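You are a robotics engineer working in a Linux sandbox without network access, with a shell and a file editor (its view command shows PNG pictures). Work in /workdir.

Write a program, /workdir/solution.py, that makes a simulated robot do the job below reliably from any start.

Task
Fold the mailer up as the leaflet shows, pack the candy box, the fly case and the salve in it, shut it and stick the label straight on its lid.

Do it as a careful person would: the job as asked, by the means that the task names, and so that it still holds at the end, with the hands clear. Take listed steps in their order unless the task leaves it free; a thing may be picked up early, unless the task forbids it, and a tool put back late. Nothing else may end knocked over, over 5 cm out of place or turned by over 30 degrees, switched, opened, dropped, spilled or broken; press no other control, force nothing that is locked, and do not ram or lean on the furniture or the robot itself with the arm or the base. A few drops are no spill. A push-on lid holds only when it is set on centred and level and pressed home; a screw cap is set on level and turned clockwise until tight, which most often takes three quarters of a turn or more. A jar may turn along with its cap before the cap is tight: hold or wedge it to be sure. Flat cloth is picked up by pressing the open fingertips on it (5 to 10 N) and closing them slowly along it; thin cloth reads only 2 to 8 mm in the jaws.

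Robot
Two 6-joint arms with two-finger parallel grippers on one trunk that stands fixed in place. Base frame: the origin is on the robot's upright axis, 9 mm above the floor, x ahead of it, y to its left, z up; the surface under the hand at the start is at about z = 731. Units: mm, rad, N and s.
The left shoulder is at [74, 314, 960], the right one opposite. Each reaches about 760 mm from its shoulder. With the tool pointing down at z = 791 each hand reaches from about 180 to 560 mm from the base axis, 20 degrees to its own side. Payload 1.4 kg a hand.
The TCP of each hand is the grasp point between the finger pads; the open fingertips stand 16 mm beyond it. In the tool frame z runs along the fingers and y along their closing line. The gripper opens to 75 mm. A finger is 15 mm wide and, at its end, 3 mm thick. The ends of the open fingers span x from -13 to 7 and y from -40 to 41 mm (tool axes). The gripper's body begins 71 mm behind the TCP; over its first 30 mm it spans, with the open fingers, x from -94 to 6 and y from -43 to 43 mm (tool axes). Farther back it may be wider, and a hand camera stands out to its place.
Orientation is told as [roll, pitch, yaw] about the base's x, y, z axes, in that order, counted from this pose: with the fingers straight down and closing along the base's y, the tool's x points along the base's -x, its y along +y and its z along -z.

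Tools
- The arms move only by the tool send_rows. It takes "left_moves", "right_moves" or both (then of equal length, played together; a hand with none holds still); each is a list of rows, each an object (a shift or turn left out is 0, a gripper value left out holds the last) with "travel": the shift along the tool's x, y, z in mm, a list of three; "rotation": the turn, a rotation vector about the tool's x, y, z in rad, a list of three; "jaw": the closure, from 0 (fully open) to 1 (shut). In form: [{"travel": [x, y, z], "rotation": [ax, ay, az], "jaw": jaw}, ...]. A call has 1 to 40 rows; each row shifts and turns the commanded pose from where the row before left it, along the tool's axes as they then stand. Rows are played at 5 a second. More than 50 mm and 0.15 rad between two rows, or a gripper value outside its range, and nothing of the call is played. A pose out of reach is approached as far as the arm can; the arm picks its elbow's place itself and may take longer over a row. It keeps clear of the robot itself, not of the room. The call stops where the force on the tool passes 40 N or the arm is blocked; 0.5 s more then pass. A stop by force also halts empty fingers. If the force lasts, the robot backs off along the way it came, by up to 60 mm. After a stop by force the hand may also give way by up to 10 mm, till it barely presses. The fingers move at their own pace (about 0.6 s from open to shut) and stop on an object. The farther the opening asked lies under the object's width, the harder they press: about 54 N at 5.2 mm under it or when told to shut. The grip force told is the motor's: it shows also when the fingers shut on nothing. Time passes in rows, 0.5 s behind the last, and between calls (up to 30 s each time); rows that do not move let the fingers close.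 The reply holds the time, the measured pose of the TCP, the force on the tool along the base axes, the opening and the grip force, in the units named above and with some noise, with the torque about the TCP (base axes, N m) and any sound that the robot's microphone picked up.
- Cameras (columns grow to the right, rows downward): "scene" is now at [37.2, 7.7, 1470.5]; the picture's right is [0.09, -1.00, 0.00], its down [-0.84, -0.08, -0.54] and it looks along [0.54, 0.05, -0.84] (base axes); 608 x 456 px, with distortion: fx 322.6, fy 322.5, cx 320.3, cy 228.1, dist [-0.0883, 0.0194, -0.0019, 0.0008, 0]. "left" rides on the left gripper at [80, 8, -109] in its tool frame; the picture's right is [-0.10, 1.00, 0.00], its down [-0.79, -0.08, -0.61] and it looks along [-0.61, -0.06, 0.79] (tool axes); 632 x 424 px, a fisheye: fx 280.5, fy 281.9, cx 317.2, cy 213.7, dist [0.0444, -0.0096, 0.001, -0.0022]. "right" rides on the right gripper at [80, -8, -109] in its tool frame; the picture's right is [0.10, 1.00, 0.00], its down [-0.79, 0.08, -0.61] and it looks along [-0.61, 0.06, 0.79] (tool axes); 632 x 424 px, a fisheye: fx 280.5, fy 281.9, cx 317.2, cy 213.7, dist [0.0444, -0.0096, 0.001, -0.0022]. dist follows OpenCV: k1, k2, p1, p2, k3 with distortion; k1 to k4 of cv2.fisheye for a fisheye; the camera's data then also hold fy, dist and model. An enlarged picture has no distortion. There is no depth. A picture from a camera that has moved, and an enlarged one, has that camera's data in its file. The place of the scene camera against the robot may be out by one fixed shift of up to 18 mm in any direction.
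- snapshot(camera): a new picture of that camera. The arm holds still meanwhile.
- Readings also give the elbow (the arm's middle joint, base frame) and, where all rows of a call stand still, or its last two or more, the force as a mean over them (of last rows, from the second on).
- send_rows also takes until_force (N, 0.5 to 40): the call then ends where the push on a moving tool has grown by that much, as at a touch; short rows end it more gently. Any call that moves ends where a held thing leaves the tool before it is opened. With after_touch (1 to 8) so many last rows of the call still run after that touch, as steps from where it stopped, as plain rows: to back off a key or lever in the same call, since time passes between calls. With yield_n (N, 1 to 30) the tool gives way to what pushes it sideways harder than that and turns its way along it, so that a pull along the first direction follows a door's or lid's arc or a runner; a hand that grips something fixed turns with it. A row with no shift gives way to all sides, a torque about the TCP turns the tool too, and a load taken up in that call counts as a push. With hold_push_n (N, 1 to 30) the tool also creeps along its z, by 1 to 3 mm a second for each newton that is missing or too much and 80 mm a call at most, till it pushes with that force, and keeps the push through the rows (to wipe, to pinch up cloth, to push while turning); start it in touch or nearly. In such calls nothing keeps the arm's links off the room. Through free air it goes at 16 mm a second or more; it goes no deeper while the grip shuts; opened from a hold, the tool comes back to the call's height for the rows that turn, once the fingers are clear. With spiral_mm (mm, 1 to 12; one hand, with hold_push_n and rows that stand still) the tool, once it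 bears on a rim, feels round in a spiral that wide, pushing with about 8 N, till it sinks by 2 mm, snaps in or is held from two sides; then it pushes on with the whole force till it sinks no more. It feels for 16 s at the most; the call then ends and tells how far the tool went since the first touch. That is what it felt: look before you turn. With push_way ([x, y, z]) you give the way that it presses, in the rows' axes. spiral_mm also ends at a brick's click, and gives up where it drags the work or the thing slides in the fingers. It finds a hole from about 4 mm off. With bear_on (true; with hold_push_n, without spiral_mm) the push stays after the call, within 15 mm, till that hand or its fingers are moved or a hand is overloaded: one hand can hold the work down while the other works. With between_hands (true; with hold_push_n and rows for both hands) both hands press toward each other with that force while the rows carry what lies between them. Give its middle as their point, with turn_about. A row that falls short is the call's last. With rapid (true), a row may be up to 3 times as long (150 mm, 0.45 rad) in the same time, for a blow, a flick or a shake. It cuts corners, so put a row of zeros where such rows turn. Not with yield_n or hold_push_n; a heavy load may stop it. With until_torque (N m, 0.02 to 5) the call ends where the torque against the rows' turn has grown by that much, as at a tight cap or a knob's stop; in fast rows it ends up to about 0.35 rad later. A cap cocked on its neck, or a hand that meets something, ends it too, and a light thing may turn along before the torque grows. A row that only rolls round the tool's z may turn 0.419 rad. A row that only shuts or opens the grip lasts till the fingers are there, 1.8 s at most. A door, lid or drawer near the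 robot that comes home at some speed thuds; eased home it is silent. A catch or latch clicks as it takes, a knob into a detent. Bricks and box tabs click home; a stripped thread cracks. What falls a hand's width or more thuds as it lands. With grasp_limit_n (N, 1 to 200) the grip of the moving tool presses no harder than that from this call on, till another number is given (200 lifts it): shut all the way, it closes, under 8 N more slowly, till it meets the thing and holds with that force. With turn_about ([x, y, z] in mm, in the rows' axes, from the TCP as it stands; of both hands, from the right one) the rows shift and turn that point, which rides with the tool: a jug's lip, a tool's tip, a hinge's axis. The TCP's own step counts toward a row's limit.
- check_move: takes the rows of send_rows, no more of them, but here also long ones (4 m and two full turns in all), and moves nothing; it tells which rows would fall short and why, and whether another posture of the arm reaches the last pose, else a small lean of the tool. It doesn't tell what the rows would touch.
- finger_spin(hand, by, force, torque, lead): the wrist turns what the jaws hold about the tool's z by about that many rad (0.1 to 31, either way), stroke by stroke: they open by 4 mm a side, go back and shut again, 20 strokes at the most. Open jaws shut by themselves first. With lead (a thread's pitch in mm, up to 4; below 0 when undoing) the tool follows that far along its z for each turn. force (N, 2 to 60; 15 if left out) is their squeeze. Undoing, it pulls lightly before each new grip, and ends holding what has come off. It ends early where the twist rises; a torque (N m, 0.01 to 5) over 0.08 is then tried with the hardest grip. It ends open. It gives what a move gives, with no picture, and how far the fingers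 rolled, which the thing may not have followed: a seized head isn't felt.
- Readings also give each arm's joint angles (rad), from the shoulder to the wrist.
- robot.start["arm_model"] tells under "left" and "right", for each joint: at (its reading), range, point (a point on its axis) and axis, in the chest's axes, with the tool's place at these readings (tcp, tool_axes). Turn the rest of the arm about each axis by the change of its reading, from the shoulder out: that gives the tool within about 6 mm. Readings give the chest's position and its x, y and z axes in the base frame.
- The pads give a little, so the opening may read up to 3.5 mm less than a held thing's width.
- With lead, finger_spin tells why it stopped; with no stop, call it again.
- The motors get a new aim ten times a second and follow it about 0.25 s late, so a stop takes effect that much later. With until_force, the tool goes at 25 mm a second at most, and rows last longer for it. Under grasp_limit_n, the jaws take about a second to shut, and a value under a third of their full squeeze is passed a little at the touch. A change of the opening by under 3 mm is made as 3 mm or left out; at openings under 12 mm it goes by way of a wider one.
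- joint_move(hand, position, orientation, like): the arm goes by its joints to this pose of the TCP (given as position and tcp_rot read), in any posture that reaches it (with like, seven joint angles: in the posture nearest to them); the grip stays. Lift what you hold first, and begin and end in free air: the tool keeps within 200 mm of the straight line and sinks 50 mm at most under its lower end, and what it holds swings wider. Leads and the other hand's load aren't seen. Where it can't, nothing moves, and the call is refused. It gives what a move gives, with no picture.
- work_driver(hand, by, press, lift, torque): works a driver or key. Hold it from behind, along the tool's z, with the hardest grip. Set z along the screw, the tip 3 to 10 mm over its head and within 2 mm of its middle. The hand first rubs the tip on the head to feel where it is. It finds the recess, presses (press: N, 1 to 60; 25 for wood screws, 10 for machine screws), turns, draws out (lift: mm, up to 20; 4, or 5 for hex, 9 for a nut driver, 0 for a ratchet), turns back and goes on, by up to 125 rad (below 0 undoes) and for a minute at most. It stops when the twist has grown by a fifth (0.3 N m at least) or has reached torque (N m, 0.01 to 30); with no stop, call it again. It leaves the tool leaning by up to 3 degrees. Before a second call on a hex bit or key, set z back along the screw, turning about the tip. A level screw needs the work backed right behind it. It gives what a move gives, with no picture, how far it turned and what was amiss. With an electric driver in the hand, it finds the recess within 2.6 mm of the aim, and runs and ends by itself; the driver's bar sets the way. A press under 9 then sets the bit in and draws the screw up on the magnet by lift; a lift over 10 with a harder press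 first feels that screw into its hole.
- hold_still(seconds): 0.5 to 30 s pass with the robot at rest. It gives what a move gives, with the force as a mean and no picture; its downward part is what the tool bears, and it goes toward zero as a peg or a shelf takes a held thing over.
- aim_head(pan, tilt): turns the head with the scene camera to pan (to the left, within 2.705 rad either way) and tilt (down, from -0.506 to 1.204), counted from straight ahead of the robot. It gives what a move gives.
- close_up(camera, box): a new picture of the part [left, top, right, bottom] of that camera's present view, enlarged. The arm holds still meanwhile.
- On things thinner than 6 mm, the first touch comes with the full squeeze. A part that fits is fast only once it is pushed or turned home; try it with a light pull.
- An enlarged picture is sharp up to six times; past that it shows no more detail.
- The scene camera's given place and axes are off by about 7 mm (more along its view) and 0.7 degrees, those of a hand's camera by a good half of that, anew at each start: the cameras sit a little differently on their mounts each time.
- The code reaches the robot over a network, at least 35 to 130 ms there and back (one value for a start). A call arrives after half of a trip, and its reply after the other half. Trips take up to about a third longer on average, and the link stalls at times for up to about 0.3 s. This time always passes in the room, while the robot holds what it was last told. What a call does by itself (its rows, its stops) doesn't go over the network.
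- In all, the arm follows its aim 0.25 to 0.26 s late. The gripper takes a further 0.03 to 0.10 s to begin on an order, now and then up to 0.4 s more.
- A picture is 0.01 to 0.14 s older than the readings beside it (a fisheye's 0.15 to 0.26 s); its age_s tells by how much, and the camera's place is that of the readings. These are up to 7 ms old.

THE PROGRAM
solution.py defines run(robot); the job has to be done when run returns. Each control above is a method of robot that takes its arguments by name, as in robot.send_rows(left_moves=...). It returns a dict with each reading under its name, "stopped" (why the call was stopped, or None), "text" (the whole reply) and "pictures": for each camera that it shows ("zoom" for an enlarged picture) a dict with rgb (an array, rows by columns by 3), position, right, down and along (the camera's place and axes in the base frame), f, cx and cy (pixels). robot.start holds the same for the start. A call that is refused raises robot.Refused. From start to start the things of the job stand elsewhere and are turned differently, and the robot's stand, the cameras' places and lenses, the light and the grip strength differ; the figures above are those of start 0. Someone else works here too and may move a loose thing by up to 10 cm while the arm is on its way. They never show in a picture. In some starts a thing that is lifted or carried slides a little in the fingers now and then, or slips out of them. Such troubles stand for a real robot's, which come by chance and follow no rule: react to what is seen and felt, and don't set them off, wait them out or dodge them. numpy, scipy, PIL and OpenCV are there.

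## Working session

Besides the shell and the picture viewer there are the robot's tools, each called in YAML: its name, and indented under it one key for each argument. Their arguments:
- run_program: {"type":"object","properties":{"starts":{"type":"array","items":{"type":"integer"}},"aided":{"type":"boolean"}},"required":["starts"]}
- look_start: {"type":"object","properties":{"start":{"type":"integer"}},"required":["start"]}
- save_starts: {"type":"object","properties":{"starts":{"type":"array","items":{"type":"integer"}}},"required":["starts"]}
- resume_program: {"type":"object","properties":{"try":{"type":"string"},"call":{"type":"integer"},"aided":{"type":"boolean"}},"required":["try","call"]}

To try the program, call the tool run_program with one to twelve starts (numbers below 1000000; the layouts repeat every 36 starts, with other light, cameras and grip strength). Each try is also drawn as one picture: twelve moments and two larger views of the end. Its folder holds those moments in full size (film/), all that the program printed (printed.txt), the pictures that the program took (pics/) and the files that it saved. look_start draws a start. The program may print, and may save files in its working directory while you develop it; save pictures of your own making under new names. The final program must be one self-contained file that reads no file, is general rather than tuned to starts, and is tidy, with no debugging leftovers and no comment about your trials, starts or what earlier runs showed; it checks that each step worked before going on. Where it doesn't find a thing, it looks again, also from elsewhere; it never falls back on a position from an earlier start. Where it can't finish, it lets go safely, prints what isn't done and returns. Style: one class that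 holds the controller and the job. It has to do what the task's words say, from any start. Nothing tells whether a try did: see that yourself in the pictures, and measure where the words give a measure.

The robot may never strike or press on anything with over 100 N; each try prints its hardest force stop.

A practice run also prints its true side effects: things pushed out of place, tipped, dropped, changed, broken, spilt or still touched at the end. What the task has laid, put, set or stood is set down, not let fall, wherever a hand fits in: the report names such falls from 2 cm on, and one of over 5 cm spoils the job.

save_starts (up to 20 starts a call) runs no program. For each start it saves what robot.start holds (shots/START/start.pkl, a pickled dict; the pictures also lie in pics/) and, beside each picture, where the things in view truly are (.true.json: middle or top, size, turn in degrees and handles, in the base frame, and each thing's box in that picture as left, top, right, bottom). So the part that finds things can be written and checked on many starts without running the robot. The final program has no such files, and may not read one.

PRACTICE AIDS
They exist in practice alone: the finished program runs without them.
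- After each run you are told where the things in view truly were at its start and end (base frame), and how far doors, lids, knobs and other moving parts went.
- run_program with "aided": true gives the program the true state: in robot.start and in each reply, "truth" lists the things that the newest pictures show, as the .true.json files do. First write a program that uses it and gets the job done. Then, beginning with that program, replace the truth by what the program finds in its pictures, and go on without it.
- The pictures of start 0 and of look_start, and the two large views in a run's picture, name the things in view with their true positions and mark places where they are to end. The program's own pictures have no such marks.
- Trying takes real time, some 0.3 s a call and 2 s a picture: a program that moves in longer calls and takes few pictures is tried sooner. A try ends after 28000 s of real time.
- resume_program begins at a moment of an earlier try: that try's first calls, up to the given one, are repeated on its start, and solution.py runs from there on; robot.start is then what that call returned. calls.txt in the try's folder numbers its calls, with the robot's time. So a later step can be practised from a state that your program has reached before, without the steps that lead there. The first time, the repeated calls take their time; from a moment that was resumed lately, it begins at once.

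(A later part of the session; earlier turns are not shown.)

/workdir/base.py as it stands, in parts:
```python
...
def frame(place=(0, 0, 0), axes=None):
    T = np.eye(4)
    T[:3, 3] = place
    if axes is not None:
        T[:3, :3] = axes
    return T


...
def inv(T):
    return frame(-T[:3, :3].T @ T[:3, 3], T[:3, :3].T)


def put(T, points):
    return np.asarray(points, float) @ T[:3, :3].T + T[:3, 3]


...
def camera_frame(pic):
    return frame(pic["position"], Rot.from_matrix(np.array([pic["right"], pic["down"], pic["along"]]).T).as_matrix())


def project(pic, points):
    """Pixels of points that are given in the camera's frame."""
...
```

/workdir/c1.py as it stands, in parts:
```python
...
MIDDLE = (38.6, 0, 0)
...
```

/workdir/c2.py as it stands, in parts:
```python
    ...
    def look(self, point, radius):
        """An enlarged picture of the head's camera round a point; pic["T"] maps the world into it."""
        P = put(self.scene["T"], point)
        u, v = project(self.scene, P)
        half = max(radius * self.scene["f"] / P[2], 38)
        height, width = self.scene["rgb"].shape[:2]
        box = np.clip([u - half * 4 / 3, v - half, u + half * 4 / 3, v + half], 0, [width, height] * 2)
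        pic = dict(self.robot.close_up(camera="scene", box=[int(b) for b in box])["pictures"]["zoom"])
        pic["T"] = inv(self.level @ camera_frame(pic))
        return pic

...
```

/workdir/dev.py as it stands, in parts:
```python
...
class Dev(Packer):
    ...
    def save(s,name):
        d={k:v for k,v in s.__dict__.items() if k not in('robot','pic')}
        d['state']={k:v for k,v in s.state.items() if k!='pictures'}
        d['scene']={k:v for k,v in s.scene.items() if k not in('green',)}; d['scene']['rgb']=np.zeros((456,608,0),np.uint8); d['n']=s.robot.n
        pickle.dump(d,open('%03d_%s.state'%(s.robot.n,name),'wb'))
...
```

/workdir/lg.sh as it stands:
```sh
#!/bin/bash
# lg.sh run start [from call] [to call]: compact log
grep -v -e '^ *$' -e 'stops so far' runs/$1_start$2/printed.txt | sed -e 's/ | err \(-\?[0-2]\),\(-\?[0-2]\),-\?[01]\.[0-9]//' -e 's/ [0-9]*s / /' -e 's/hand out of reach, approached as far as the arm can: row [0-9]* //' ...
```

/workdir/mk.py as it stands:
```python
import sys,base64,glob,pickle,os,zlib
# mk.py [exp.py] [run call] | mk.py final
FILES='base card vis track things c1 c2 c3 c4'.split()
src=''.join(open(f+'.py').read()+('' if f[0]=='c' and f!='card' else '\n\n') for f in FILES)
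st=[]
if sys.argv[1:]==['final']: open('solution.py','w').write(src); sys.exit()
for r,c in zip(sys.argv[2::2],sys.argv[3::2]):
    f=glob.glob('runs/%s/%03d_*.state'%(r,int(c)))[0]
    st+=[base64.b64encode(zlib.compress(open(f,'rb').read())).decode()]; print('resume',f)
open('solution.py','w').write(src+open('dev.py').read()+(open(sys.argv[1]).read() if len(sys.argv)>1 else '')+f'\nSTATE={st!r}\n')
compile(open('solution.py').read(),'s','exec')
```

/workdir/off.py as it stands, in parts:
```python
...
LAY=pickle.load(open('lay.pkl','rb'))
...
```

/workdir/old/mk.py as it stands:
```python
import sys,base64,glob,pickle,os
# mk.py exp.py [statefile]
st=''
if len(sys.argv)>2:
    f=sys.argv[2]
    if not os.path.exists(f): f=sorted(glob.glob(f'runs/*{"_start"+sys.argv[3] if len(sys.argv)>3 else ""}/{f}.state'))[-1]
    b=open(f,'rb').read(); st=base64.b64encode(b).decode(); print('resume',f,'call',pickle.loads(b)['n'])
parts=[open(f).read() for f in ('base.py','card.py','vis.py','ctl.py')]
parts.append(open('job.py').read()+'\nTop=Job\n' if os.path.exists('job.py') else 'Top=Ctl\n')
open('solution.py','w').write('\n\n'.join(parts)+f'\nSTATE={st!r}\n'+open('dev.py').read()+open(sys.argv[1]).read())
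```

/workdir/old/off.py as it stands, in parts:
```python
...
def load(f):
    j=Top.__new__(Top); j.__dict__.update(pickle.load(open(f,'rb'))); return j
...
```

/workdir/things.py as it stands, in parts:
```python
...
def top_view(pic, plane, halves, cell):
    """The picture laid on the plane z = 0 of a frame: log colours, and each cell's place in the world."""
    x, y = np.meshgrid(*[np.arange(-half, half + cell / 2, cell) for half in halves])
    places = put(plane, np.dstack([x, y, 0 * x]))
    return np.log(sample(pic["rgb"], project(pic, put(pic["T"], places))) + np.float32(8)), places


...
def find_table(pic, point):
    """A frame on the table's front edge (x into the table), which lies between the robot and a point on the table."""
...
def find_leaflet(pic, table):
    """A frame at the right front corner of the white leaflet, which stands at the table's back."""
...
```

```bash
cd /workdir && ./lg.sh 089 3; grep -v -e withdraw -e ':3 R' runs/089_start3/trace.txt | cut -c1-130 | head -24; cat > /tmp/d2.py <<'E'
exec(open('off.py').read())
import json
from PIL import Image
out=[]
for n in (2,5,9,14):
    pic=dict(pickle.load(open('shots/%d/start.pkl'%n,'rb'))['pictures']['scene']); pic['T']=inv(camera_frame(pic)); l=LAY[n]
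    table=find_table(pic,put(l['box'],MIDDLE)); lf=find_leaflet(pic,table)
    wood = np.median(top_view(pic, table @ frame([150, 0, 0]), (140, 450), 8)[0], (0, 1))
    r,g,b=np.moveaxis(np.log(pic['rgb']+8.)-wood,-1,0)
    paper = np.clip((b - r) / 0.35, 0, 1) * np.clip((r + 0.3) / 0.25, 0, 1)
    im=pic['rgb'].copy()
    for T,P in ((lf,[(100,0,0),(0,0,0),(0,420,0)]),(table,[(0,-400,0),(0,0,0),(0,400,0)])): cv2.polylines(im,[project(pic,put(pic['T']@T,np.array(P,float))).astype(np.int32)],False,(255,0,255),1)
    out.append(np.hstack([im[:300,:400],np.dstack([paper*255]*3).astype(np.uint8)[:300,:400]]))
Image.fromarray(np.vstack([np.hstack(out[:2]),np.hstack(out[2:])])).save('a.png')
E
rm -f a.png; python3 /tmp/d2.py
```

```text
  STOP 354 ['seat_tab:1267', 'go:828', 'move:728', 'play:1774'] stopped in row 4 (left hand): the held thing left the tool; the commanded pose is now the measured one
  STOP 370 ['seat_tab:1271', 'go:828', 'move:728', 'play:1774'] stopped in row 9 (left hand): the held thing left the tool; the commanded pose is now the measured one
!375 click
  ! 380 right (row 16: joint 4 at its end (1 is at the shoulder); short by 13.0 mm and 0.017 rad)
[383 seat_tab_l] Lo=90~91 Lt=80~89 Li=99~102 at 431,52,9
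[392 press_top_l] Lbe=89~80 Lt=90~92 Li=90~99 at 431,52,9
346 pin:1 R -10,34,6 e -2,1,4 F -4,3,15 w0.0 | 
347 seat_tab:4 L -12,142,111 e -2,2,-3 F 0,2,2 w60.1 | 
348 seat_tab:4 L 1,110,54 e 1,-0,0 F -2,1,3 w60.1 | Lo=52 Lt=72 Li=39
349 seat_tab:5 L 0,71,63 e 0,3,-0 F -3,4,2 w60.1 | Lfe=90 Lbe=90 Lo=90 Lt=49 Li=31
350 seat_tab:7 L 2,70,53 e 2,3,1 F -3,2,1 w50.1 | Lt=66 Li=36
351 seat_tab:7 L 3,72,39 e 3,2,2 F -4,2,1 w46.2 | Lt=81 Li=42
352 seat_tab:7 L 4,77,29 e 4,3,4 F -3,1,3 w36.3 | Lt=95 Li=47
353 seat_tab:7 L 4,83,27 e 4,2,5 F 2,-1,4 w22.7 | Lt=97 Li=62
355 seat_tab:8 L -0,90,29 e -0,0,-3 F 2,-2,-3 w13.3 | Lt=72 Li=102 yaw=11
356 seat_tab:10 L -2,90,36 e -2,-0,-4 F 0,-0,-4 w12.7 | x=412
357 seat_tab:11 L -2,90,37 e -2,0,-3 F -0,1,0 w10.4 | Lt=69 Li=108
358 seat_tab:12 L 3,91,18 e 3,1,4 F -0,0,6 w10.4 | 
359 seat_tab:13 L 1,91,16 e 1,1,2 F -2,1,1 w16.2 | 
360 seat_tab:14 L 1,90,41 e 1,0,1 F -0,1,-3 w16.2 | 
361 seat_tab:15 L 1,90,41 e 1,0,1 F 1,-1,1 w9.7 | Li=110
362 seat_tab:18 L 3,90,42 e 3,0,5 F -1,0,9 w9.7 | 
363 seat_tab:18 L 4,87,42 e 4,-3,4 F 2,-2,10 w8.5 | Lt=67 Li=113
364 seat_tab:18 L 5,90,43 e 5,-0,4 F 0,-0,15 w8.5 | 
365 seat_tab:18 L 7,91,44 e 7,1,5 F 1,0,19 w8.5 | 
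366 seat_tab:19 L 1,92,39 e 1,2,-5 F 2,0,-6 w8.5 | 
367 seat_tab:20 L 1,89,40 e 1,-1,1 F -1,-0,2 w14.7 | Lo=89 Li=100
368 seat_tab:10 L 2,90,40 e 2,0,0 F -2,-0,0 w13.9 | Lt=70
369 seat_tab:11 L 2,89,41 e 2,-1,1 F -1,1,1 w11.1 | Lo=90 Li=105
371 seat_tab:12 L 1,92,9 e 1,2,-5 F -1,0,3 w9.8 | Lt=78 Li=103
```

View /workdir/a.png

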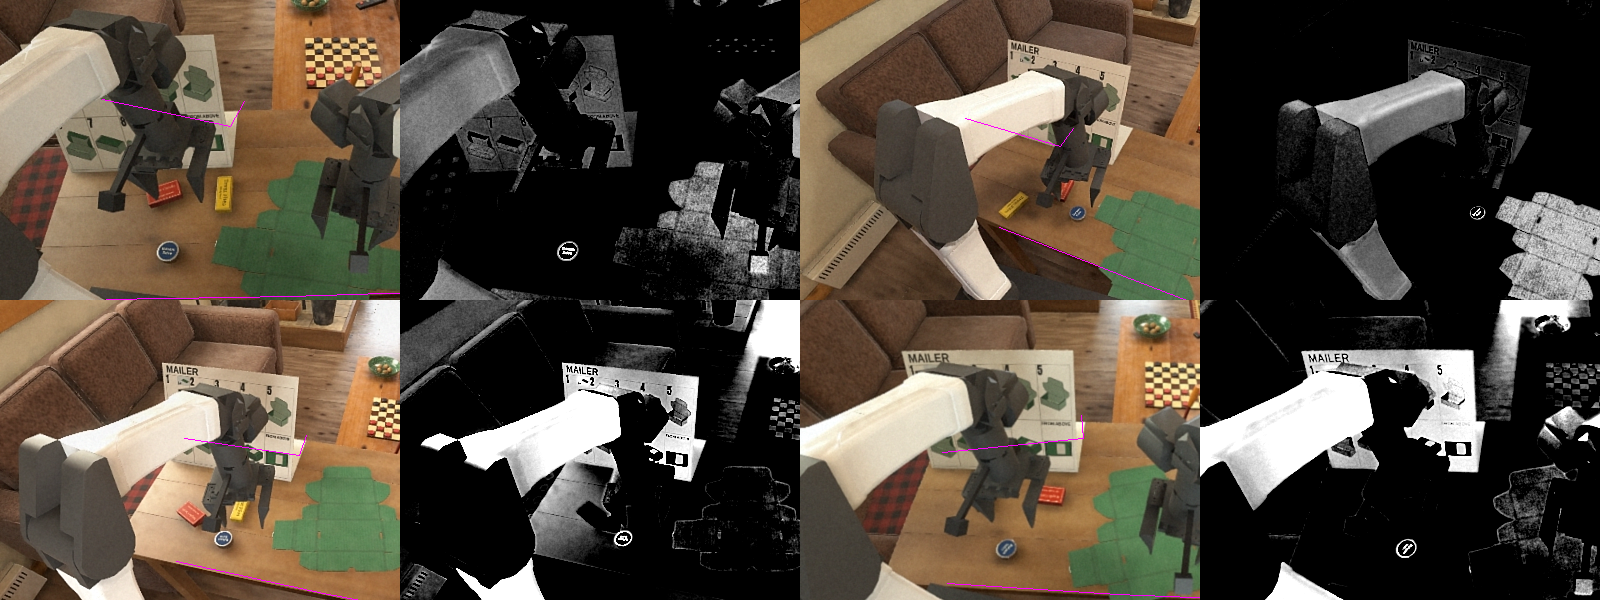

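```bash
cd /workdir && python3 mk.py
```

```text
(no output)
```

run_program:
  starts: [12,2,23,24,3,26,4,6,8,10,13,15]
  aided: true

```text
start 12: the program ran to its end; ended at 967 s after 552 calls; force stops 0; side effects: none; picture: runs/090_start12/film.png
truly, at the start (base frame, mm): mailer middle [359.0, -144.0, 743.0], turned 32.0 degrees; candy box middle [579.0, 344.0, 750.0], turned 101.0 degrees; mailer inside top [356.0, -140.0, 745.0], turned 32.0 degrees; fly case middle [452.0, 378.0, 750.0], turned 75.0 degrees; salve middle [391.0, 224.0, 750.0], turned 124.0 degrees; label middle [237.0, -380.0, 817.0], turned -90.0 degrees; mailer back wall middle [316.0, -75.0, 743.0], turned to -0.0 degrees (shut 90.0, open 0.0); mailer left back ear middle [221.0, -137.0, 743.0], turned to 0.0 degrees (shut 90.0, open 0.0); mailer left outer wall middle [255.0, -209.0, 743.0], turned to -0.0 degrees (shut 90.0, open 0.0); mailer front wall middle [401.0, -211.0, 743.0], turned to 0.0 degrees (shut 90.0, open 0.0); mailer left wall top middle [228.0, -226.0, 743.0], turned to -0.0 degrees (shut 90.0, open 0.0); mailer lid middle [274.0, -9.0, 743.0], turned to -0.0 degrees (shut 90.0, open 0.0); mailer left front ear middle [306.0, -270.0, 743.0], turned to -0.0 degrees (shut 90.0, open 0.0); mailer left lid wing middle [186.0, -63.0, 743.0], turned to 0.0 degrees (shut 90.0, open 0.0); mailer right back ear middle [412.0, -17.0, 743.0], turned to 0.0 degrees (shut 90.0, open 0.0); mailer right outer wall middle [462.0, -78.0, 743.0], turned to -0.0 degrees (shut 90.0, open 0.0)
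truly, at the end (base frame, mm): mailer middle [435.0, 3.0, 743.0], turned -90.0 degrees; candy box middle [579.0, 344.0, 750.0], turned 101.0 degrees; mailer inside top [439.0, 3.0, 745.0], turned -90.0 degrees; fly case middle [452.0, 378.0, 750.0], turned 75.0 degrees; salve middle [391.0, 224.0, 750.0], turned 124.0 degrees; label middle [237.0, -380.0, 817.0], turned -90.0 degrees; label feeder middle [282.0, -380.0, 779.0], turned -90.0 degrees; mailer right inner wall middle [435.0, -164.0, 771.0], turned to 68.6 degrees (shut 90.0, open 0.0); mailer right front ear middle [377.0, -109.0, 771.0], turned to -13.1 degrees (shut 90.0, open 0.0); mailer right wall top middle [435.0, -152.0, 744.0], turned to 3.6 degrees (shut 90.0, open 0.0); mailer right lid wing middle [490.0, -100.0, 852.0], turned to -1.4 degrees (shut 90.0, open 0.0); mailer left lid wing middle [491.0, 106.0, 852.0], turned to -1.3 degrees (shut 90.0, open 0.0); mailer left wall top middle [435.0, 93.0, 802.0], turned to 85.3 degrees (shut 90.0, open 0.0); mailer left front ear middle [405.0, 93.0, 772.0], turned to 89.4 degrees (shut 90.0, open 0.0); mailer right outer wall middle [435.0, -119.0, 743.0], turned to 0.0 degrees (shut 90.0, open 0.0); mailer left outer wall middle [435.0, 97.0, 773.0], turned to 89.5 degrees (shut 90.0, open 0.0)
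truly, parts that move: mailer back wall turns from 90 (shut) to 0 (open) degrees: -0 at the start, -0.4 to 160.3 on the way, 88.6 at the end; mailer left back ear turns from 90 (shut) to 0 (open) degrees: 0 at the start, -36.8 to 167.9 on the way, 89.4 at the end; mailer left outer wall turns from 90 (shut) to 0 (open) degrees: -0 at the start, -0.1 to 90.5 on the way, 89.5 at the end; mailer front wall turns from 90 (shut) to 0 (open) degrees: 0 at the start, 0 to 147.3 on the way, 88.3 at the end; mailer left wall top turns from 90 (shut) to 0 (open) degrees: -0 at the start, -0 to 94.1 on the way, 85.3 at the end; mailer lid turns from 90 (shut) to 0 (open) degrees: -0 at the start, -6.8 to 11 on the way, -1.5 at the end; mailer left front ear turns from 90 (shut) to 0 (open) degrees: -0 at the start, -29.1 to 155.8 on the way, 89.4 at the end; mailer left lid wing turns from 90 (shut) to 0 (open) degrees: 0 at the start, -10 to 0 on the way, -1.3 at the end

start 2: the program ran to its end; ended at 1410 s after 836 calls; force stops 0; side effects: none; picture: runs/090_start2/film.png
truly, at the start (base frame, mm): mailer middle [307.0, 38.0, 751.0], turned -93.0 degrees; candy box middle [430.0, 409.0, 758.0], turned -62.0 degrees; mailer inside top [311.0, 38.0, 752.0], turned -93.0 degrees; fly case middle [444.0, 262.0, 758.0], turned -171.0 degrees; salve middle [282.0, 352.0, 758.0], turned -90.0 degrees; label middle [338.0, -286.0, 825.0], turned -66.0 degrees; mailer right front ear middle [223.0, -70.0, 751.0], turned to -0.0 degrees (shut 90.0, open 0.0); mailer right outer wall middle [302.0, -84.0, 751.0], turned to -0.0 degrees (shut 90.0, open 0.0); mailer front wall middle [227.0, 42.0, 751.0], turned to 0.0 degrees (shut 90.0, open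 0.0); mailer right wall top middle [301.0, -116.0, 751.0], turned to -0.0 degrees (shut 90.0, open 0.0); mailer left inner wall middle [316.0, 224.0, 751.0], turned to -0.0 degrees (shut 90.0, open 0.0); mailer right inner wall middle [299.0, -148.0, 751.0], turned to -0.0 degrees (shut 90.0, open 0.0); mailer right back ear middle [381.0, -78.0, 751.0], turned to 0.0 degrees (shut 90.0, open 0.0); mailer left wall top middle [314.0, 193.0, 751.0], turned to -0.0 degrees (shut 90.0, open 0.0); mailer back wall middle [388.0, 35.0, 751.0], turned to -0.0 degrees (shut 90.0, open 0.0); mailer left outer wall middle [313.0, 161.0, 751.0], turned to -0.0 degrees (shut 90.0, open 0.0)
truly, at the end (base frame, mm): mailer middle [442.0, 44.0, 751.0], turned -87.0 degrees; candy box middle [454.0, 22.0, 761.0], turned -86.0 degrees; fly case middle [447.0, 43.0, 778.0], turned 94.0 degrees; label middle [443.0, 18.0, 808.0], turned -84.0 degrees; label feeder middle [380.0, -267.0, 787.0], turned -66.0 degrees; mailer left wall top middle [437.0, 134.0, 809.0], turned to 85.4 degrees (shut 90.0, open 0.0); mailer left front ear middle [408.0, 132.0, 779.0], turned to 89.4 degrees (shut 90.0, open 0.0); mailer leaflet middle [593.0, 483.0, 882.0], turned -82.0 degrees; mailer left outer wall middle [437.0, 137.0, 780.0], turned to 89.5 degrees (shut 90.0, open 0.0); mailer left inner wall middle [437.0, 130.0, 781.0], turned to 93.9 degrees (shut 90.0, open 0.0); mailer left lid wing middle [439.0, 124.0, 785.0], turned to 94.7 degrees (shut 90.0, open 0.0); mailer front wall middle [390.0, 41.0, 780.0], turned to 89.3 degrees (shut 90.0, open 0.0); mailer tuck flap middle [393.0, 41.0, 779.0], turned to 88.1 degrees (shut 90.0, open 0.0)
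truly, parts that move: mailer right front ear turns from 90 (shut) to 0 (open) degrees: -0 at the start, -53.8 to 161.9 on the way, 89.4 at the end; mailer right outer wall turns from 90 (shut) to 0 (open) degrees: -0 at the start, -0 to 90.5 on the way, 89.5 at the end; mailer front wall turns from 90 (shut) to 0 (open) degrees: 0 at the start, 0 to 153.6 on the way, 89.3 at the end; mailer right wall top turns from 90 (shut) to 0 (open) degrees: -0 at the start, -0 to 95 on the way, 87.8 at the end; mailer left inner wall turns from 90 (shut) to 0 (open) degrees: -0 at the start, -0.8 to 130.5 on the way, 93.9 at the end; mailer right inner wall turns from 90 (shut) to 0 (open) degrees: -0 at the start, -0 to 130.3 on the way, 91.5 at the end; mailer right back ear turns from 90 (shut) to 0 (open) degrees: 0 at the start, -35.6 to 172 on the way, 89.5 at the end; mailer left wall top turns from 90 (shut) to 0 (open) degrees: -0 at the start, -0 to 94.1 on the way, 85.4 at the end

start 23: the program ran to its end; ended at 1364 s after 848 calls; force stops 0; side effects: none; picture: runs/090_start23/film.png
truly, at the start (base frame, mm): mailer middle [459.0, -22.0, 748.0], turned -72.0 degrees; candy box middle [525.0, 254.0, 755.0], turned 19.0 degrees; mailer inside top [463.0, -21.0, 750.0], turned -72.0 degrees; fly case middle [348.0, 304.0, 755.0], turned 93.0 degrees; salve middle [494.0, 386.0, 755.0], turned 110.0 degrees; label middle [599.0, -354.0, 822.0], turned -39.0 degrees; mailer front wall middle [383.0, -47.0, 748.0], turned to 0.0 degrees (shut 90.0, open 0.0); mailer left front ear middle [349.0, 60.0, 748.0], turned to -0.0 degrees (shut 90.0, open 0.0); mailer right front ear middle [419.0, -154.0, 748.0], turned to -0.0 degrees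 (shut 90.0, open 0.0); mailer left outer wall middle [421.0, 94.0, 748.0], turned to -0.0 degrees (shut 90.0, open 0.0); mailer right outer wall middle [497.0, -139.0, 748.0], turned to -0.0 degrees (shut 90.0, open 0.0); mailer left wall top middle [411.0, 125.0, 748.0], turned to -0.0 degrees (shut 90.0, open 0.0); mailer right wall top middle [507.0, -169.0, 748.0], turned to -0.0 degrees (shut 90.0, open 0.0); mailer left inner wall middle [401.0, 155.0, 748.0], turned to -0.0 degrees (shut 90.0, open 0.0); mailer back wall middle [536.0, 3.0, 748.0], turned to -0.0 degrees (shut 90.0, open 0.0); mailer right inner wall middle [517.0, -199.0, 748.0], turned to -0.0 degrees (shut 90.0, open 0.0)
truly, at the end (base frame, mm): mailer middle [454.0, 46.0, 748.0], turned -73.0 degrees; candy box middle [473.0, 25.0, 758.0], turned -73.0 degrees; fly case middle [458.0, 52.0, 775.0], turned 108.0 degrees; label middle [452.0, 10.0, 805.0], turned -74.0 degrees; mailer left wall top middle [428.0, 132.0, 807.0], turned to 85.3 degrees (shut 90.0, open 0.0); mailer left front ear middle [400.0, 124.0, 776.0], turned to 89.4 degrees (shut 90.0, open 0.0); mailer left outer wall middle [427.0, 135.0, 777.0], turned to 89.5 degrees (shut 90.0, open 0.0); mailer left inner wall middle [429.0, 128.0, 779.0], turned to 94.0 degrees (shut 90.0, open 0.0); mailer left lid wing middle [432.0, 124.0, 783.0], turned to 91.0 degrees (shut 90.0, open 0.0); mailer leaflet middle [665.0, 448.0, 879.0], turned -76.0 degrees; label feeder middle [627.0, -319.0, 784.0], turned -39.0 degrees; mailer lid middle [454.0, 46.0, 804.0], turned to 91.5 degrees (shut 90.0, open 0.0); mailer front wall middle [404.0, 31.0, 777.0], turned to 89.3 degrees (shut 90.0, open 0.0); mailer tuck flap middle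 [407.0, 32.0, 776.0], turned to 88.0 degrees (shut 90.0, open 0.0); mailer right front ear middle [452.0, -49.0, 776.0], turned to 89.6 degrees (shut 90.0, open 0.0)
truly, parts that move: mailer front wall turns from 90 (shut) to 0 (open) degrees: 0 at the start, 0 to 145.7 on the way, 89.3 at the end; mailer left front ear turns from 90 (shut) to 0 (open) degrees: -0 at the start, -26.1 to 151.2 on the way, 89.4 at the end; mailer right front ear turns from 90 (shut) to 0 (open) degrees: -0 at the start, -26.1 to 165.3 on the way, 89.6 at the end; mailer left outer wall turns from 90 (shut) to 0 (open) degrees: -0 at the start, -1.4 to 90.5 on the way, 89.5 at the end; mailer right outer wall turns from 90 (shut) to 0 (open) degrees: -0 at the start, -0 to 90.5 on the way, 89.5 at the end; mailer left wall top turns from 90 (shut) to 0 (open) degrees: -0 at the start, -0 to 93.1 on the way, 85.3 at the end; mailer right wall top turns from 90 (shut) to 0 (open) degrees: -0 at the start, -0 to 94 on the way, 86.5 at the end; mailer left inner wall turns from 90 (shut) to 0 (open) degrees: -0 at the start, -0 to 123.8 on the way, 94 at the end

start 24: the program ran to its end; ended at 1485 s after 925 calls; force stops 0; side effects: none; picture: runs/090_start24/film.png
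truly, at the start (base frame, mm): mailer middle [486.0, -141.0, 743.0], turned 122.0 degrees; candy box middle [474.0, 316.0, 750.0], turned 177.0 degrees; mailer inside top [483.0, -143.0, 744.0], turned 122.0 degrees; fly case middle [572.0, 164.0, 750.0], turned -65.0 degrees; salve middle [572.0, 287.0, 750.0], turned 165.0 degrees; label middle [425.0, -437.0, 817.0], turned -78.0 degrees; mailer right lid wing middle [296.0, -137.0, 743.0], turned to 0.0 degrees (shut 90.0, open 0.0); mailer right back ear middle [360.0, -87.0, 743.0], turned to 0.0 degrees (shut 90.0, open 0.0); mailer lid middle [350.0, -225.0, 743.0], turned to -0.0 degrees (shut 90.0, open 0.0); mailer back wall middle [418.0, -184.0, 743.0], turned to -0.0 degrees (shut 90.0, open 0.0); mailer tuck flap middle [286.0, -264.0, 743.0], turned to -0.0 degrees (shut 90.0, open 0.0); mailer right outer wall middle [422.0, -37.0, 743.0], turned to -0.0 degrees (shut 90.0, open 0.0); mailer right wall top middle [405.0, -10.0, 743.0], turned to -0.0 degrees (shut 90.0, open 0.0); mailer right inner wall middle [389.0, 17.0, 743.0], turned to -0.0 degrees (shut 90.0, open 0.0); mailer left lid wing middle [404.0, -313.0, 743.0], turned to 0.0 degrees (shut 90.0, open 0.0); mailer left back ear middle [478.0, -279.0, 743.0], turned to 0.0 degrees (shut 90.0, open 0.0)
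truly, at the end (base frame, mm): mailer middle [442.0, 45.0, 743.0], turned -92.0 degrees; fly case middle [447.0, 48.0, 770.0], turned -91.0 degrees; label middle [444.0, 26.0, 800.0], turned -89.0 degrees; label feeder middle [470.0, -428.0, 779.0], turned -78.0 degrees; mailer left wall top middle [445.0, 135.0, 801.0], turned to 83.2 degrees (shut 90.0, open 0.0); mailer left front ear middle [415.0, 136.0, 771.0], turned to 89.4 degrees (shut 90.0, open 0.0); mailer left outer wall middle [445.0, 138.0, 772.0], turned to 89.6 degrees (shut 90.0, open 0.0); mailer left inner wall middle [445.0, 131.0, 774.0], turned to 96.1 degrees (shut 90.0, open 0.0); mailer left lid wing middle [446.0, 126.0, 778.0], turned to 92.7 degrees (shut 90.0, open 0.0); mailer front wall middle [390.0, 47.0, 772.0], turned to 89.3 degrees (shut 90.0, open 0.0); mailer tuck flap middle [393.0, 47.0, 771.0], turned to 88.0 degrees (shut 90.0, open 0.0); mailer right wall top middle [439.0, -45.0, 801.0], turned to 89.4 degrees (shut 90.0, open 0.0)
truly, parts that move: mailer right lid wing turns from 90 (shut) to 0 (open) degrees: 0 at the start, -13.7 to 166.3 on the way, 96.6 at the end; mailer right back ear turns from 90 (shut) to 0 (open) degrees: 0 at the start, -33.5 to 166 on the way, 89.5 at the end; mailer lid turns from 90 (shut) to 0 (open) degrees: -0 at the start, -4.3 to 91.5 on the way, 91.5 at the end; mailer back wall turns from 90 (shut) to 0 (open) degrees: -0 at the start, -0.5 to 149.6 on the way, 91.2 at the end; mailer tuck flap turns from 90 (shut) to 0 (open) degrees: -0 at the start, -0 to 115.8 on the way, 88 at the end; mailer right outer wall turns from 90 (shut) to 0 (open) degrees: -0 at the start, -0 to 90.5 on the way, 89.5 at the end; mailer right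 wall top turns from 90 (shut) to 0 (open) degrees: -0 at the start, -0.4 to 94.8 on the way, 89.4 at the end; mailer right inner wall turns from 90 (shut) to 0 (open) degrees: -0 at the start, -0.7 to 128 on the way, 89.9 at the end

start 3: the program ran to its end; ended at 1308 s after 832 calls; force stops 0; side effects: none; picture: runs/090_start3/film.png
truly, at the start (base frame, mm): mailer middle [372.0, 61.0, 732.0], turned -98.0 degrees; candy box middle [373.0, 482.0, 739.0], turned 21.0 degrees; mailer inside top [376.0, 61.0, 733.0], turned -98.0 degrees; fly case middle [251.0, 395.0, 739.0], turned -74.0 degrees; salve middle [270.0, 281.0, 739.0], turned -98.0 degrees; label middle [517.0, -245.0, 806.0], turned -83.0 degrees; mailer left inner wall middle [398.0, 246.0, 732.0], turned to -0.0 degrees (shut 90.0, open 0.0); mailer left wall top middle [394.0, 215.0, 732.0], turned to -0.0 degrees (shut 90.0, open 0.0); mailer left front ear middle [309.0, 184.0, 732.0], turned to -0.0 degrees (shut 90.0, open 0.0); label feeder middle [563.0, -239.0, 768.0], turned -83.0 degrees; mailer left outer wall middle [389.0, 182.0, 732.0], turned to -0.0 degrees (shut 90.0, open 0.0); mailer leaflet middle [554.0, 493.0, 863.0], turned -82.0 degrees; mailer left back ear middle [466.0, 161.0, 732.0], turned to 0.0 degrees (shut 90.0, open 0.0); mailer right inner wall middle [346.0, -123.0, 732.0], turned to -0.0 degrees (shut 90.0, open 0.0); mailer front wall middle [293.0, 72.0, 732.0], turned to 0.0 degrees (shut 90.0, open 0.0); mailer right wall top middle [350.0, -92.0, 732.0], turned to -0.0 degrees (shut 90.0, open 0.0)
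truly, at the end (base frame, mm): mailer middle [426.0, 50.0, 732.0], turned -86.0 degrees; fly case middle [433.0, 49.0, 759.0], turned -85.0 degrees; label middle [427.0, 25.0, 789.0], turned -87.0 degrees; mailer left wall top middle [420.0, 140.0, 790.0], turned to 82.3 degrees (shut 90.0, open 0.0); mailer leaflet middle [554.0, 493.0, 863.0], turned -82.0 degrees; mailer left front ear middle [391.0, 138.0, 760.0], turned to 89.4 degrees (shut 90.0, open 0.0); mailer left outer wall middle [420.0, 143.0, 761.0], turned to 89.6 degrees (shut 90.0, open 0.0); mailer left inner wall middle [421.0, 136.0, 763.0], turned to 96.9 degrees (shut 90.0, open 0.0); mailer left lid wing middle [422.0, 129.0, 767.0], turned to 96.6 degrees (shut 90.0, open 0.0); label feeder middle [562.0, -239.0, 768.0], turned -83.0 degrees
truly, parts that move: mailer left inner wall turns from 90 (shut) to 0 (open) degrees: -0 at the start, -0 to 132.4 on the way, 96.9 at the end; mailer left wall top turns from 90 (shut) to 0 (open) degrees: -0 at the start, -0 to 94.2 on the way, 82.3 at the end; mailer left front ear turns from 90 (shut) to 0 (open) degrees: -0 at the start, -52.5 to 157.7 on the way, 89.4 at the end; mailer left outer wall turns from 90 (shut) to 0 (open) degrees: -0 at the start, -0 to 90.5 on the way, 89.6 at the end; mailer left back ear turns from 90 (shut) to 0 (open) degrees: 0 at the start, -23 to 154.6 on the way, 89.5 at the end; mailer right inner wall turns from 90 (shut) to 0 (open) degrees: -0 at the start, -0 to 122.6 on the way, 91.2 at the end; mailer front wall turns from 90 (shut) to 0 (open) degrees: 0 at the start, 0 to 153.2 on the way, 89.3 at the end; mailer right wall top turns from 90 (shut) to 0 (open) degrees: -0 at the start, -0 to 94.6 on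 the way, 88.1 at the end

start 26: the program ran to its end; ended at 1414 s after 854 calls; force stops 0; side effects: none; picture: runs/090_start26/film.png
truly, at the start (base frame, mm): mailer middle [377.0, 163.0, 733.0], turned -93.0 degrees; candy box middle [338.0, 628.0, 740.0], turned 91.0 degrees; mailer inside top [381.0, 163.0, 734.0], turned -93.0 degrees; fly case middle [291.0, 487.0, 740.0], turned -102.0 degrees; salve middle [197.0, 473.0, 740.0], turned -144.0 degrees; label middle [434.0, -160.0, 807.0], turned -63.0 degrees; mailer left inner wall middle [387.0, 349.0, 733.0], turned to -0.0 degrees (shut 90.0, open 0.0); mailer left wall top middle [385.0, 318.0, 733.0], turned to -0.0 degrees (shut 90.0, open 0.0); mailer left outer wall middle [384.0, 285.0, 733.0], turned to -0.0 degrees (shut 90.0, open 0.0); mailer left front ear middle [304.0, 279.0, 733.0], turned to -0.0 degrees (shut 90.0, open 0.0); mailer left back ear middle [462.0, 271.0, 733.0], turned to 0.0 degrees (shut 90.0, open 0.0); label feeder middle [475.0, -139.0, 769.0], turned -63.0 degrees; mailer front wall middle [297.0, 167.0, 733.0], turned to 0.0 degrees (shut 90.0, open 0.0); mailer left lid wing middle [542.0, 257.0, 733.0], turned to 0.0 degrees (shut 90.0, open 0.0); mailer back wall middle [457.0, 158.0, 733.0], turned to -0.0 degrees (shut 90.0, open 0.0); mailer leaflet middle [534.0, 611.0, 864.0], turned -81.0 degrees
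truly, at the end (base frame, mm): mailer middle [422.0, 135.0, 733.0], turned -84.0 degrees; fly case middle [426.0, 137.0, 760.0], turned 97.0 degrees; label middle [428.0, 109.0, 790.0], turned -81.0 degrees; mailer left wall top middle [413.0, 225.0, 791.0], turned to 81.0 degrees (shut 90.0, open 0.0); mailer left front ear middle [384.0, 222.0, 761.0], turned to 89.4 degrees (shut 90.0, open 0.0); mailer left outer wall middle [413.0, 228.0, 762.0], turned to 89.6 degrees (shut 90.0, open 0.0); mailer left inner wall middle [414.0, 221.0, 764.0], turned to 98.2 degrees (shut 90.0, open 0.0); mailer left lid wing middle [415.0, 215.0, 767.0], turned to 95.4 degrees (shut 90.0, open 0.0); mailer front wall middle [371.0, 130.0, 762.0], turned to 89.3 degrees (shut 90.0, open 0.0); mailer lid middle [423.0, 135.0, 788.0], turned to 91.5 degrees (shut 90.0, open 0.0); mailer tuck flap middle [374.0, 130.0, 761.0], turned to 88.0 degrees (shut 90.0, open 0.0); mailer leaflet middle [534.0, 611.0, 864.0], turned -81.0 degrees; mailer back wall middle [473.0, 141.0, 762.0], turned to 91.2 degrees (shut 90.0, open 0.0); label feeder middle [475.0, -140.0, 769.0], turned -63.0 degrees; mailer right wall top middle [432.0, 46.0, 791.0], turned to 86.7 degrees (shut 90.0, open 0.0)
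truly, parts that move: mailer left inner wall turns from 90 (shut) to 0 (open) degrees: -0 at the start, -0 to 133.7 on the way, 98.2 at the end; mailer left wall top turns from 90 (shut) to 0 (open) degrees: -0 at the start, -0.1 to 94.6 on the way, 81 at the end; mailer left outer wall turns from 90 (shut) to 0 (open) degrees: -0 at the start, -0.2 to 90.5 on the way, 89.6 at the end; mailer left front ear turns from 90 (shut) to 0 (open) degrees: -0 at the start, -27.9 to 156.1 on the way, 89.4 at the end; mailer left back ear turns from 90 (shut) to 0 (open) degrees: 0 at the start, -27.5 to 151.5 on the way, 89.5 at the end; mailer front wall turns from 90 (shut) to 0 (open) degrees: 0 at the start, 0 to 146.8 on the way, 89.3 at the end; mailer left lid wing turns from 90 (shut) to 0 (open) degrees: 0 at the start, -1.3 to 163 on the way, 95.4 at the end; mailer back wall turns from 90 (shut) to 0 (open) degrees: -0 at the start, -0 to 156.3 on the way, 91.2 at the end

start 4: the program ran to its end; ended at 407 s after 253 calls; force stops 0; side effects: none; picture: runs/090_start4/film.png
truly, at the start (base frame, mm): mailer middle [414.0, 31.0, 736.0], turned -102.0 degrees; candy box middle [530.0, 332.0, 743.0], turned 128.0 degrees; mailer inside top [418.0, 30.0, 737.0], turned -102.0 degrees; fly case middle [339.0, 345.0, 743.0], turned -138.0 degrees; salve middle [320.0, 243.0, 743.0], turned 101.0 degrees; label middle [468.0, -217.0, 810.0], turned -122.0 degrees; mailer left front ear middle [359.0, 157.0, 736.0], turned to -0.0 degrees (shut 90.0, open 0.0); mailer left inner wall middle [452.0, 214.0, 736.0], turned to -0.0 degrees (shut 90.0, open 0.0); mailer left wall top middle [445.0, 183.0, 736.0], turned to -0.0 degrees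 (shut 90.0, open 0.0); mailer left outer wall middle [439.0, 151.0, 736.0], turned to -0.0 degrees (shut 90.0, open 0.0); label feeder middle [506.0, -241.0, 772.0], turned -122.0 degrees; mailer front wall middle [336.0, 47.0, 736.0], turned to 0.0 degrees (shut 90.0, open 0.0); mailer left back ear middle [514.0, 126.0, 736.0], turned to 0.0 degrees (shut 90.0, open 0.0); mailer right inner wall middle [377.0, -151.0, 736.0], turned to -0.0 degrees (shut 90.0, open 0.0); mailer back wall middle [493.0, 15.0, 736.0], turned to -0.0 degrees (shut 90.0, open 0.0); mailer left lid wing middle [591.0, 100.0, 736.0], turned to 0.0 degrees (shut 90.0, open 0.0)
truly, at the end (base frame, mm): mailer middle [424.0, 41.0, 736.0], turned -103.0 degrees; candy box middle [530.0, 332.0, 743.0], turned 128.0 degrees; mailer inside top [428.0, 40.0, 737.0], turned -103.0 degrees; fly case middle [427.0, 304.0, 743.0], turned -137.0 degrees; salve middle [320.0, 243.0, 743.0], turned 101.0 degrees; label middle [468.0, -217.0, 810.0], turned -122.0 degrees; mailer left front ear middle [383.0, 164.0, 760.0], turned to -17.8 degrees (shut 90.0, open 0.0); mailer left inner wall middle [460.0, 204.0, 763.0], turned to 66.0 degrees (shut 90.0, open 0.0); label feeder middle [506.0, -241.0, 772.0], turned -122.0 degrees; mailer right inner wall middle [384.0, -141.0, 736.0], turned to -0.1 degrees (shut 90.0, open 0.0); mailer left wall top middle [458.0, 192.0, 736.0], turned to 5.4 degrees (shut 90.0, open 0.0); mailer left outer wall middle [451.0, 161.0, 736.0], turned to 0.0 degrees (shut 90.0, open 0.0); mailer right wall top middle [391.0, -110.0, 736.0], turned to 0.1 degrees (shut 90.0, open 0.0); mailer left lid wing middle [521.0, 125.0, 841.0], turned to -1.4 degrees (shut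 90.0, open 0.0); mailer right lid wing middle [475.0, -76.0, 842.0], turned to 0.1 degrees (shut 90.0, open 0.0); mailer left back ear middle [487.0, 135.0, 767.0], turned to 49.2 degrees (shut 90.0, open 0.0)
truly, parts that move: mailer left front ear turns from 90 (shut) to 0 (open) degrees: -0 at the start, -40.4 to 0.1 on the way, -17.8 at the end; mailer left inner wall turns from 90 (shut) to 0 (open) degrees: -0 at the start, -0 to 118.7 on the way, 66 at the end; mailer left wall top turns from 90 (shut) to 0 (open) degrees: -0 at the start, -0 to 21.3 on the way, 5.4 at the end; mailer left outer wall turns from 90 (shut) to 0 (open) degrees: -0 at the start, -0 to 12.1 on the way, 0 at the end; mailer front wall turns from 90 (shut) to 0 (open) degrees: 0 at the start, 0 to 150 on the way, 71.2 at the end; mailer left back ear turns from 90 (shut) to 0 (open) degrees: 0 at the start, -33.1 to 103.4 on the way, 49.2 at the end; mailer right inner wall turns from 90 (shut) to 0 (open) degrees: -0 at the start, -0.1 to -0 on the way, -0.1 at the end; mailer back wall turns from 90 (shut) to 0 (open) degrees: -0 at the start, -0.1 to 159.5 on the way, 77.8 at the end

start 6: the program ran to its end; ended at 1422 s after 863 calls; force stops 1, the hardest at 40 N; side effects: none; picture: runs/090_start6/film.png
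truly, at the start (base frame, mm): mailer middle [468.0, -123.0, 740.0], turned -98.0 degrees; candy box middle [623.0, 238.0, 747.0], turned -91.0 degrees; mailer inside top [472.0, -123.0, 741.0], turned -98.0 degrees; fly case middle [500.0, 245.0, 747.0], turned -75.0 degrees; salve middle [618.0, 113.0, 747.0], turned 170.0 degrees; label middle [567.0, -363.0, 814.0], turned -132.0 degrees; mailer right inner wall middle [441.0, -307.0, 740.0], turned to -0.0 degrees (shut 90.0, open 0.0); mailer right wall top middle [446.0, -276.0, 740.0], turned to -0.0 degrees (shut 90.0, open 0.0); label feeder middle [600.0, -394.0, 776.0], turned -132.0 degrees; mailer right front ear middle [374.0, -223.0, 740.0], turned to -0.0 degrees (shut 90.0, open 0.0); mailer right outer wall middle [451.0, -244.0, 740.0], turned to -0.0 degrees (shut 90.0, open 0.0); mailer right back ear middle [530.0, -245.0, 740.0], turned to 0.0 degrees (shut 90.0, open 0.0)
truly, at the end (base frame, mm): mailer middle [467.0, 30.0, 740.0], turned -93.0 degrees; candy box middle [478.0, 9.0, 750.0], turned -93.0 degrees; fly case middle [469.0, 32.0, 767.0], turned -90.0 degrees; label middle [464.0, 6.0, 797.0], turned -93.0 degrees; mailer left front ear middle [443.0, 122.0, 768.0], turned to 89.4 degrees (shut 90.0, open 0.0); mailer left wall top middle [472.0, 120.0, 798.0], turned to 85.5 degrees (shut 90.0, open 0.0); mailer left outer wall middle [472.0, 124.0, 769.0], turned to 89.5 degrees (shut 90.0, open 0.0); label feeder middle [600.0, -394.0, 776.0], turned -132.0 degrees; mailer left inner wall middle [472.0, 117.0, 770.0], turned to 93.8 degrees (shut 90.0, open 0.0); mailer left lid wing middle [473.0, 111.0, 775.0], turned to 92.2 degrees (shut 90.0, open 0.0)
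truly, parts that move: mailer right inner wall turns from 90 (shut) to 0 (open) degrees: -0 at the start, -0.1 to 124.4 on the way, 90 at the end; mailer right wall top turns from 90 (shut) to 0 (open) degrees: -0 at the start, -0 to 94.5 on the way, 89.3 at the end; mailer right front ear turns from 90 (shut) to 0 (open) degrees: -0 at the start, -57.5 to 160.4 on the way, 89.4 at the end; mailer right outer wall turns from 90 (shut) to 0 (open) degrees: -0 at the start, -0 to 90.5 on the way, 89.5 at the end; mailer right back ear turns from 90 (shut) to 0 (open) degrees: 0 at the start, -35.8 to 165.2 on the way, 89.5 at the end; mailer front wall turns from 90 (shut) to 0 (open) degrees: 0 at the start, 0 to 154.6 on the way, 89.3 at the end; mailer left front ear turns from 90 (shut) to 0 (open) degrees: -0 at the start, -57.5 to 159 on the way, 89.4 at the end; mailer left outer wall turns from 90 (shut) to 0 (open) degrees: -0 at the start, -0 to 90.5 on the way, 89.5 at the end

start 8: the program ran to its end; ended at 1359 s after 817 calls; force stops 0; side effects: none; picture: runs/090_start8/film.png
truly, at the start (base frame, mm): mailer middle [342.0, 111.0, 750.0], turned -113.0 degrees; candy box middle [226.0, 449.0, 757.0], turned -177.0 degrees; mailer inside top [346.0, 109.0, 752.0], turned -113.0 degrees; fly case middle [357.0, 449.0, 757.0], turned 23.0 degrees; salve middle [232.0, 308.0, 757.0], turned -109.0 degrees; label middle [431.0, -227.0, 824.0], turned -121.0 degrees; mailer right outer wall middle [294.0, -1.0, 750.0], turned to -0.0 degrees (shut 90.0, open 0.0); mailer right wall top middle [281.0, -31.0, 750.0], turned to -0.0 degrees (shut 90.0, open 0.0); mailer right inner wall middle [268.0, -60.0, 750.0], turned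 to -0.0 degrees (shut 90.0, open 0.0); mailer right front ear middle [225.0, 39.0, 750.0], turned to -0.0 degrees (shut 90.0, open 0.0); mailer right back ear middle [370.0, -24.0, 750.0], turned to 0.0 degrees (shut 90.0, open 0.0); mailer front wall middle [269.0, 143.0, 750.0], turned to 0.0 degrees (shut 90.0, open 0.0); mailer back wall middle [416.0, 79.0, 750.0], turned to -0.0 degrees (shut 90.0, open 0.0); mailer right lid wing middle [448.0, -47.0, 750.0], turned to 0.0 degrees (shut 90.0, open 0.0); mailer lid middle [489.0, 48.0, 750.0], turned to -0.0 degrees (shut 90.0, open 0.0); mailer left inner wall middle [417.0, 282.0, 750.0], turned to -0.0 degrees (shut 90.0, open 0.0)
truly, at the end (base frame, mm): mailer middle [438.0, 63.0, 750.0], turned -88.0 degrees; candy box middle [450.0, 39.0, 760.0], turned 92.0 degrees; fly case middle [443.0, 66.0, 777.0], turned -85.0 degrees; label middle [437.0, 44.0, 807.0], turned -88.0 degrees; label feeder middle [470.0, -250.0, 786.0], turned -121.0 degrees; mailer left wall top middle [435.0, 153.0, 809.0], turned to 80.9 degrees (shut 90.0, open 0.0); mailer leaflet middle [564.0, 507.0, 881.0], turned -82.0 degrees; mailer left front ear middle [405.0, 152.0, 778.0], turned to 89.4 degrees (shut 90.0, open 0.0); mailer left outer wall middle [435.0, 156.0, 779.0], turned to 89.6 degrees (shut 90.0, open 0.0); mailer left inner wall middle [435.0, 149.0, 781.0], turned to 98.3 degrees (shut 90.0, open 0.0); mailer left lid wing middle [436.0, 143.0, 785.0], turned to 95.5 degrees (shut 90.0, open 0.0); mailer front wall middle [386.0, 61.0, 779.0], turned to 89.3 degrees (shut 90.0, open 0.0); mailer tuck flap middle [389.0, 61.0, 778.0], turned to 88.1 degrees (shut 90.0, open 0.0); mailer lid middle [438.0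, 63.0, 806.0], turned to 91.5 degrees (shut 90.0, open 0.0)
truly, parts that move: mailer right outer wall turns from 90 (shut) to 0 (open) degrees: -0 at the start, -0 to 90.5 on the way, 89.5 at the end; mailer right wall top turns from 90 (shut) to 0 (open) degrees: -0 at the start, -0 to 98.9 on the way, 90.2 at the end; mailer right inner wall turns from 90 (shut) to 0 (open) degrees: -0 at the start, -8.7 to 111.2 on the way, 89.1 at the end; mailer right front ear turns from 90 (shut) to 0 (open) degrees: -0 at the start, -32.2 to 161 on the way, 89.4 at the end; mailer right back ear turns from 90 (shut) to 0 (open) degrees: 0 at the start, -42.1 to 169 on the way, 89.5 at the end; mailer front wall turns from 90 (shut) to 0 (open) degrees: 0 at the start, 0 to 148 on the way, 89.3 at the end; mailer back wall turns from 90 (shut) to 0 (open) degrees: -0 at the start, -0 to 151.9 on the way, 91.2 at the end; mailer right lid wing turns from 90 (shut) to 0 (open) degrees: 0 at the start, -14.8 to 159.5 on the way, 93.8 at the end

start 10: the program ran to its end; ended at 1307 s after 771 calls; force stops 1, the hardest at 40 N; side effects: gift label is still touched; picture: runs/090_start10/film.png
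truly, at the start (base frame, mm): mailer middle [273.0, -8.0, 736.0], turned -99.0 degrees; candy box middle [415.0, 274.0, 743.0], turned -145.0 degrees; mailer inside top [277.0, -8.0, 738.0], turned -99.0 degrees; fly case middle [414.0, 445.0, 743.0], turned 19.0 degrees; salve middle [239.0, 427.0, 743.0], turned 33.0 degrees; label middle [474.0, -291.0, 810.0], turned -68.0 degrees; mailer back wall middle [352.0, -20.0, 736.0], turned to -0.0 degrees (shut 90.0, open 0.0); mailer front wall middle [193.0, 4.0, 736.0], turned to 0.0 degrees (shut 90.0, open 0.0); mailer right outer wall middle [254.0, -129.0, 736.0], turned to -0.0 degrees (shut 90.0, open 0.0); mailer right back ear middle [334.0, -131.0, 736.0], turned to 0.0 degrees (shut 90.0, open 0.0); mailer right front ear middle [177.0, -107.0, 736.0], turned to -0.0 degrees (shut 90.0, open 0.0); mailer right wall top middle [249.0, -161.0, 736.0], turned to -0.0 degrees (shut 90.0, open 0.0); mailer left outer wall middle [291.0, 113.0, 736.0], turned to -0.0 degrees (shut 90.0, open 0.0); mailer lid middle [430.0, -32.0, 736.0], turned to -0.0 degrees (shut 90.0, open 0.0); mailer right inner wall middle [244.0, -192.0, 736.0], turned to -0.0 degrees (shut 90.0, open 0.0); mailer left back ear middle [368.0, 91.0, 736.0], turned to 0.0 degrees (shut 90.0, open 0.0)
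truly, at the end (base frame, mm): mailer middle [418.0, 85.0, 736.0], turned -88.0 degrees; candy box middle [431.0, 57.0, 746.0], turned 93.0 degrees; fly case middle [427.0, 83.0, 763.0], turned -87.0 degrees; label middle [231.0, -382.0, 961.0], turned 134.0 degrees; mailer left wall top middle [415.0, 175.0, 795.0], turned to 86.0 degrees (shut 90.0, open 0.0); mailer left front ear middle [385.0, 174.0, 764.0], turned to 89.4 degrees (shut 90.0, open 0.0); mailer left outer wall middle [415.0, 178.0, 766.0], turned to 89.5 degrees (shut 90.0, open 0.0); mailer left inner wall middle [415.0, 171.0, 767.0], turned to 93.3 degrees (shut 90.0, open 0.0); mailer left lid wing middle [416.0, 164.0, 771.0], turned to 96.9 degrees (shut 90.0, open 0.0); label feeder middle [517.0, -275.0, 772.0], turned -68.0 degrees; mailer leaflet middle [585.0, 424.0, 868.0], turned -88.0 degrees; mailer front wall middle [366.0, 83.0, 765.0], turned to 89.1 degrees (shut 90.0, open 0.0); mailer tuck flap middle [369.0, 83.0, 764.0], turned to 88.2 degrees (shut 90.0, open 0.0); mailer lid middle [418.0, 85.0, 792.0], turned to 91.4 degrees (shut 90.0, open 0.0)
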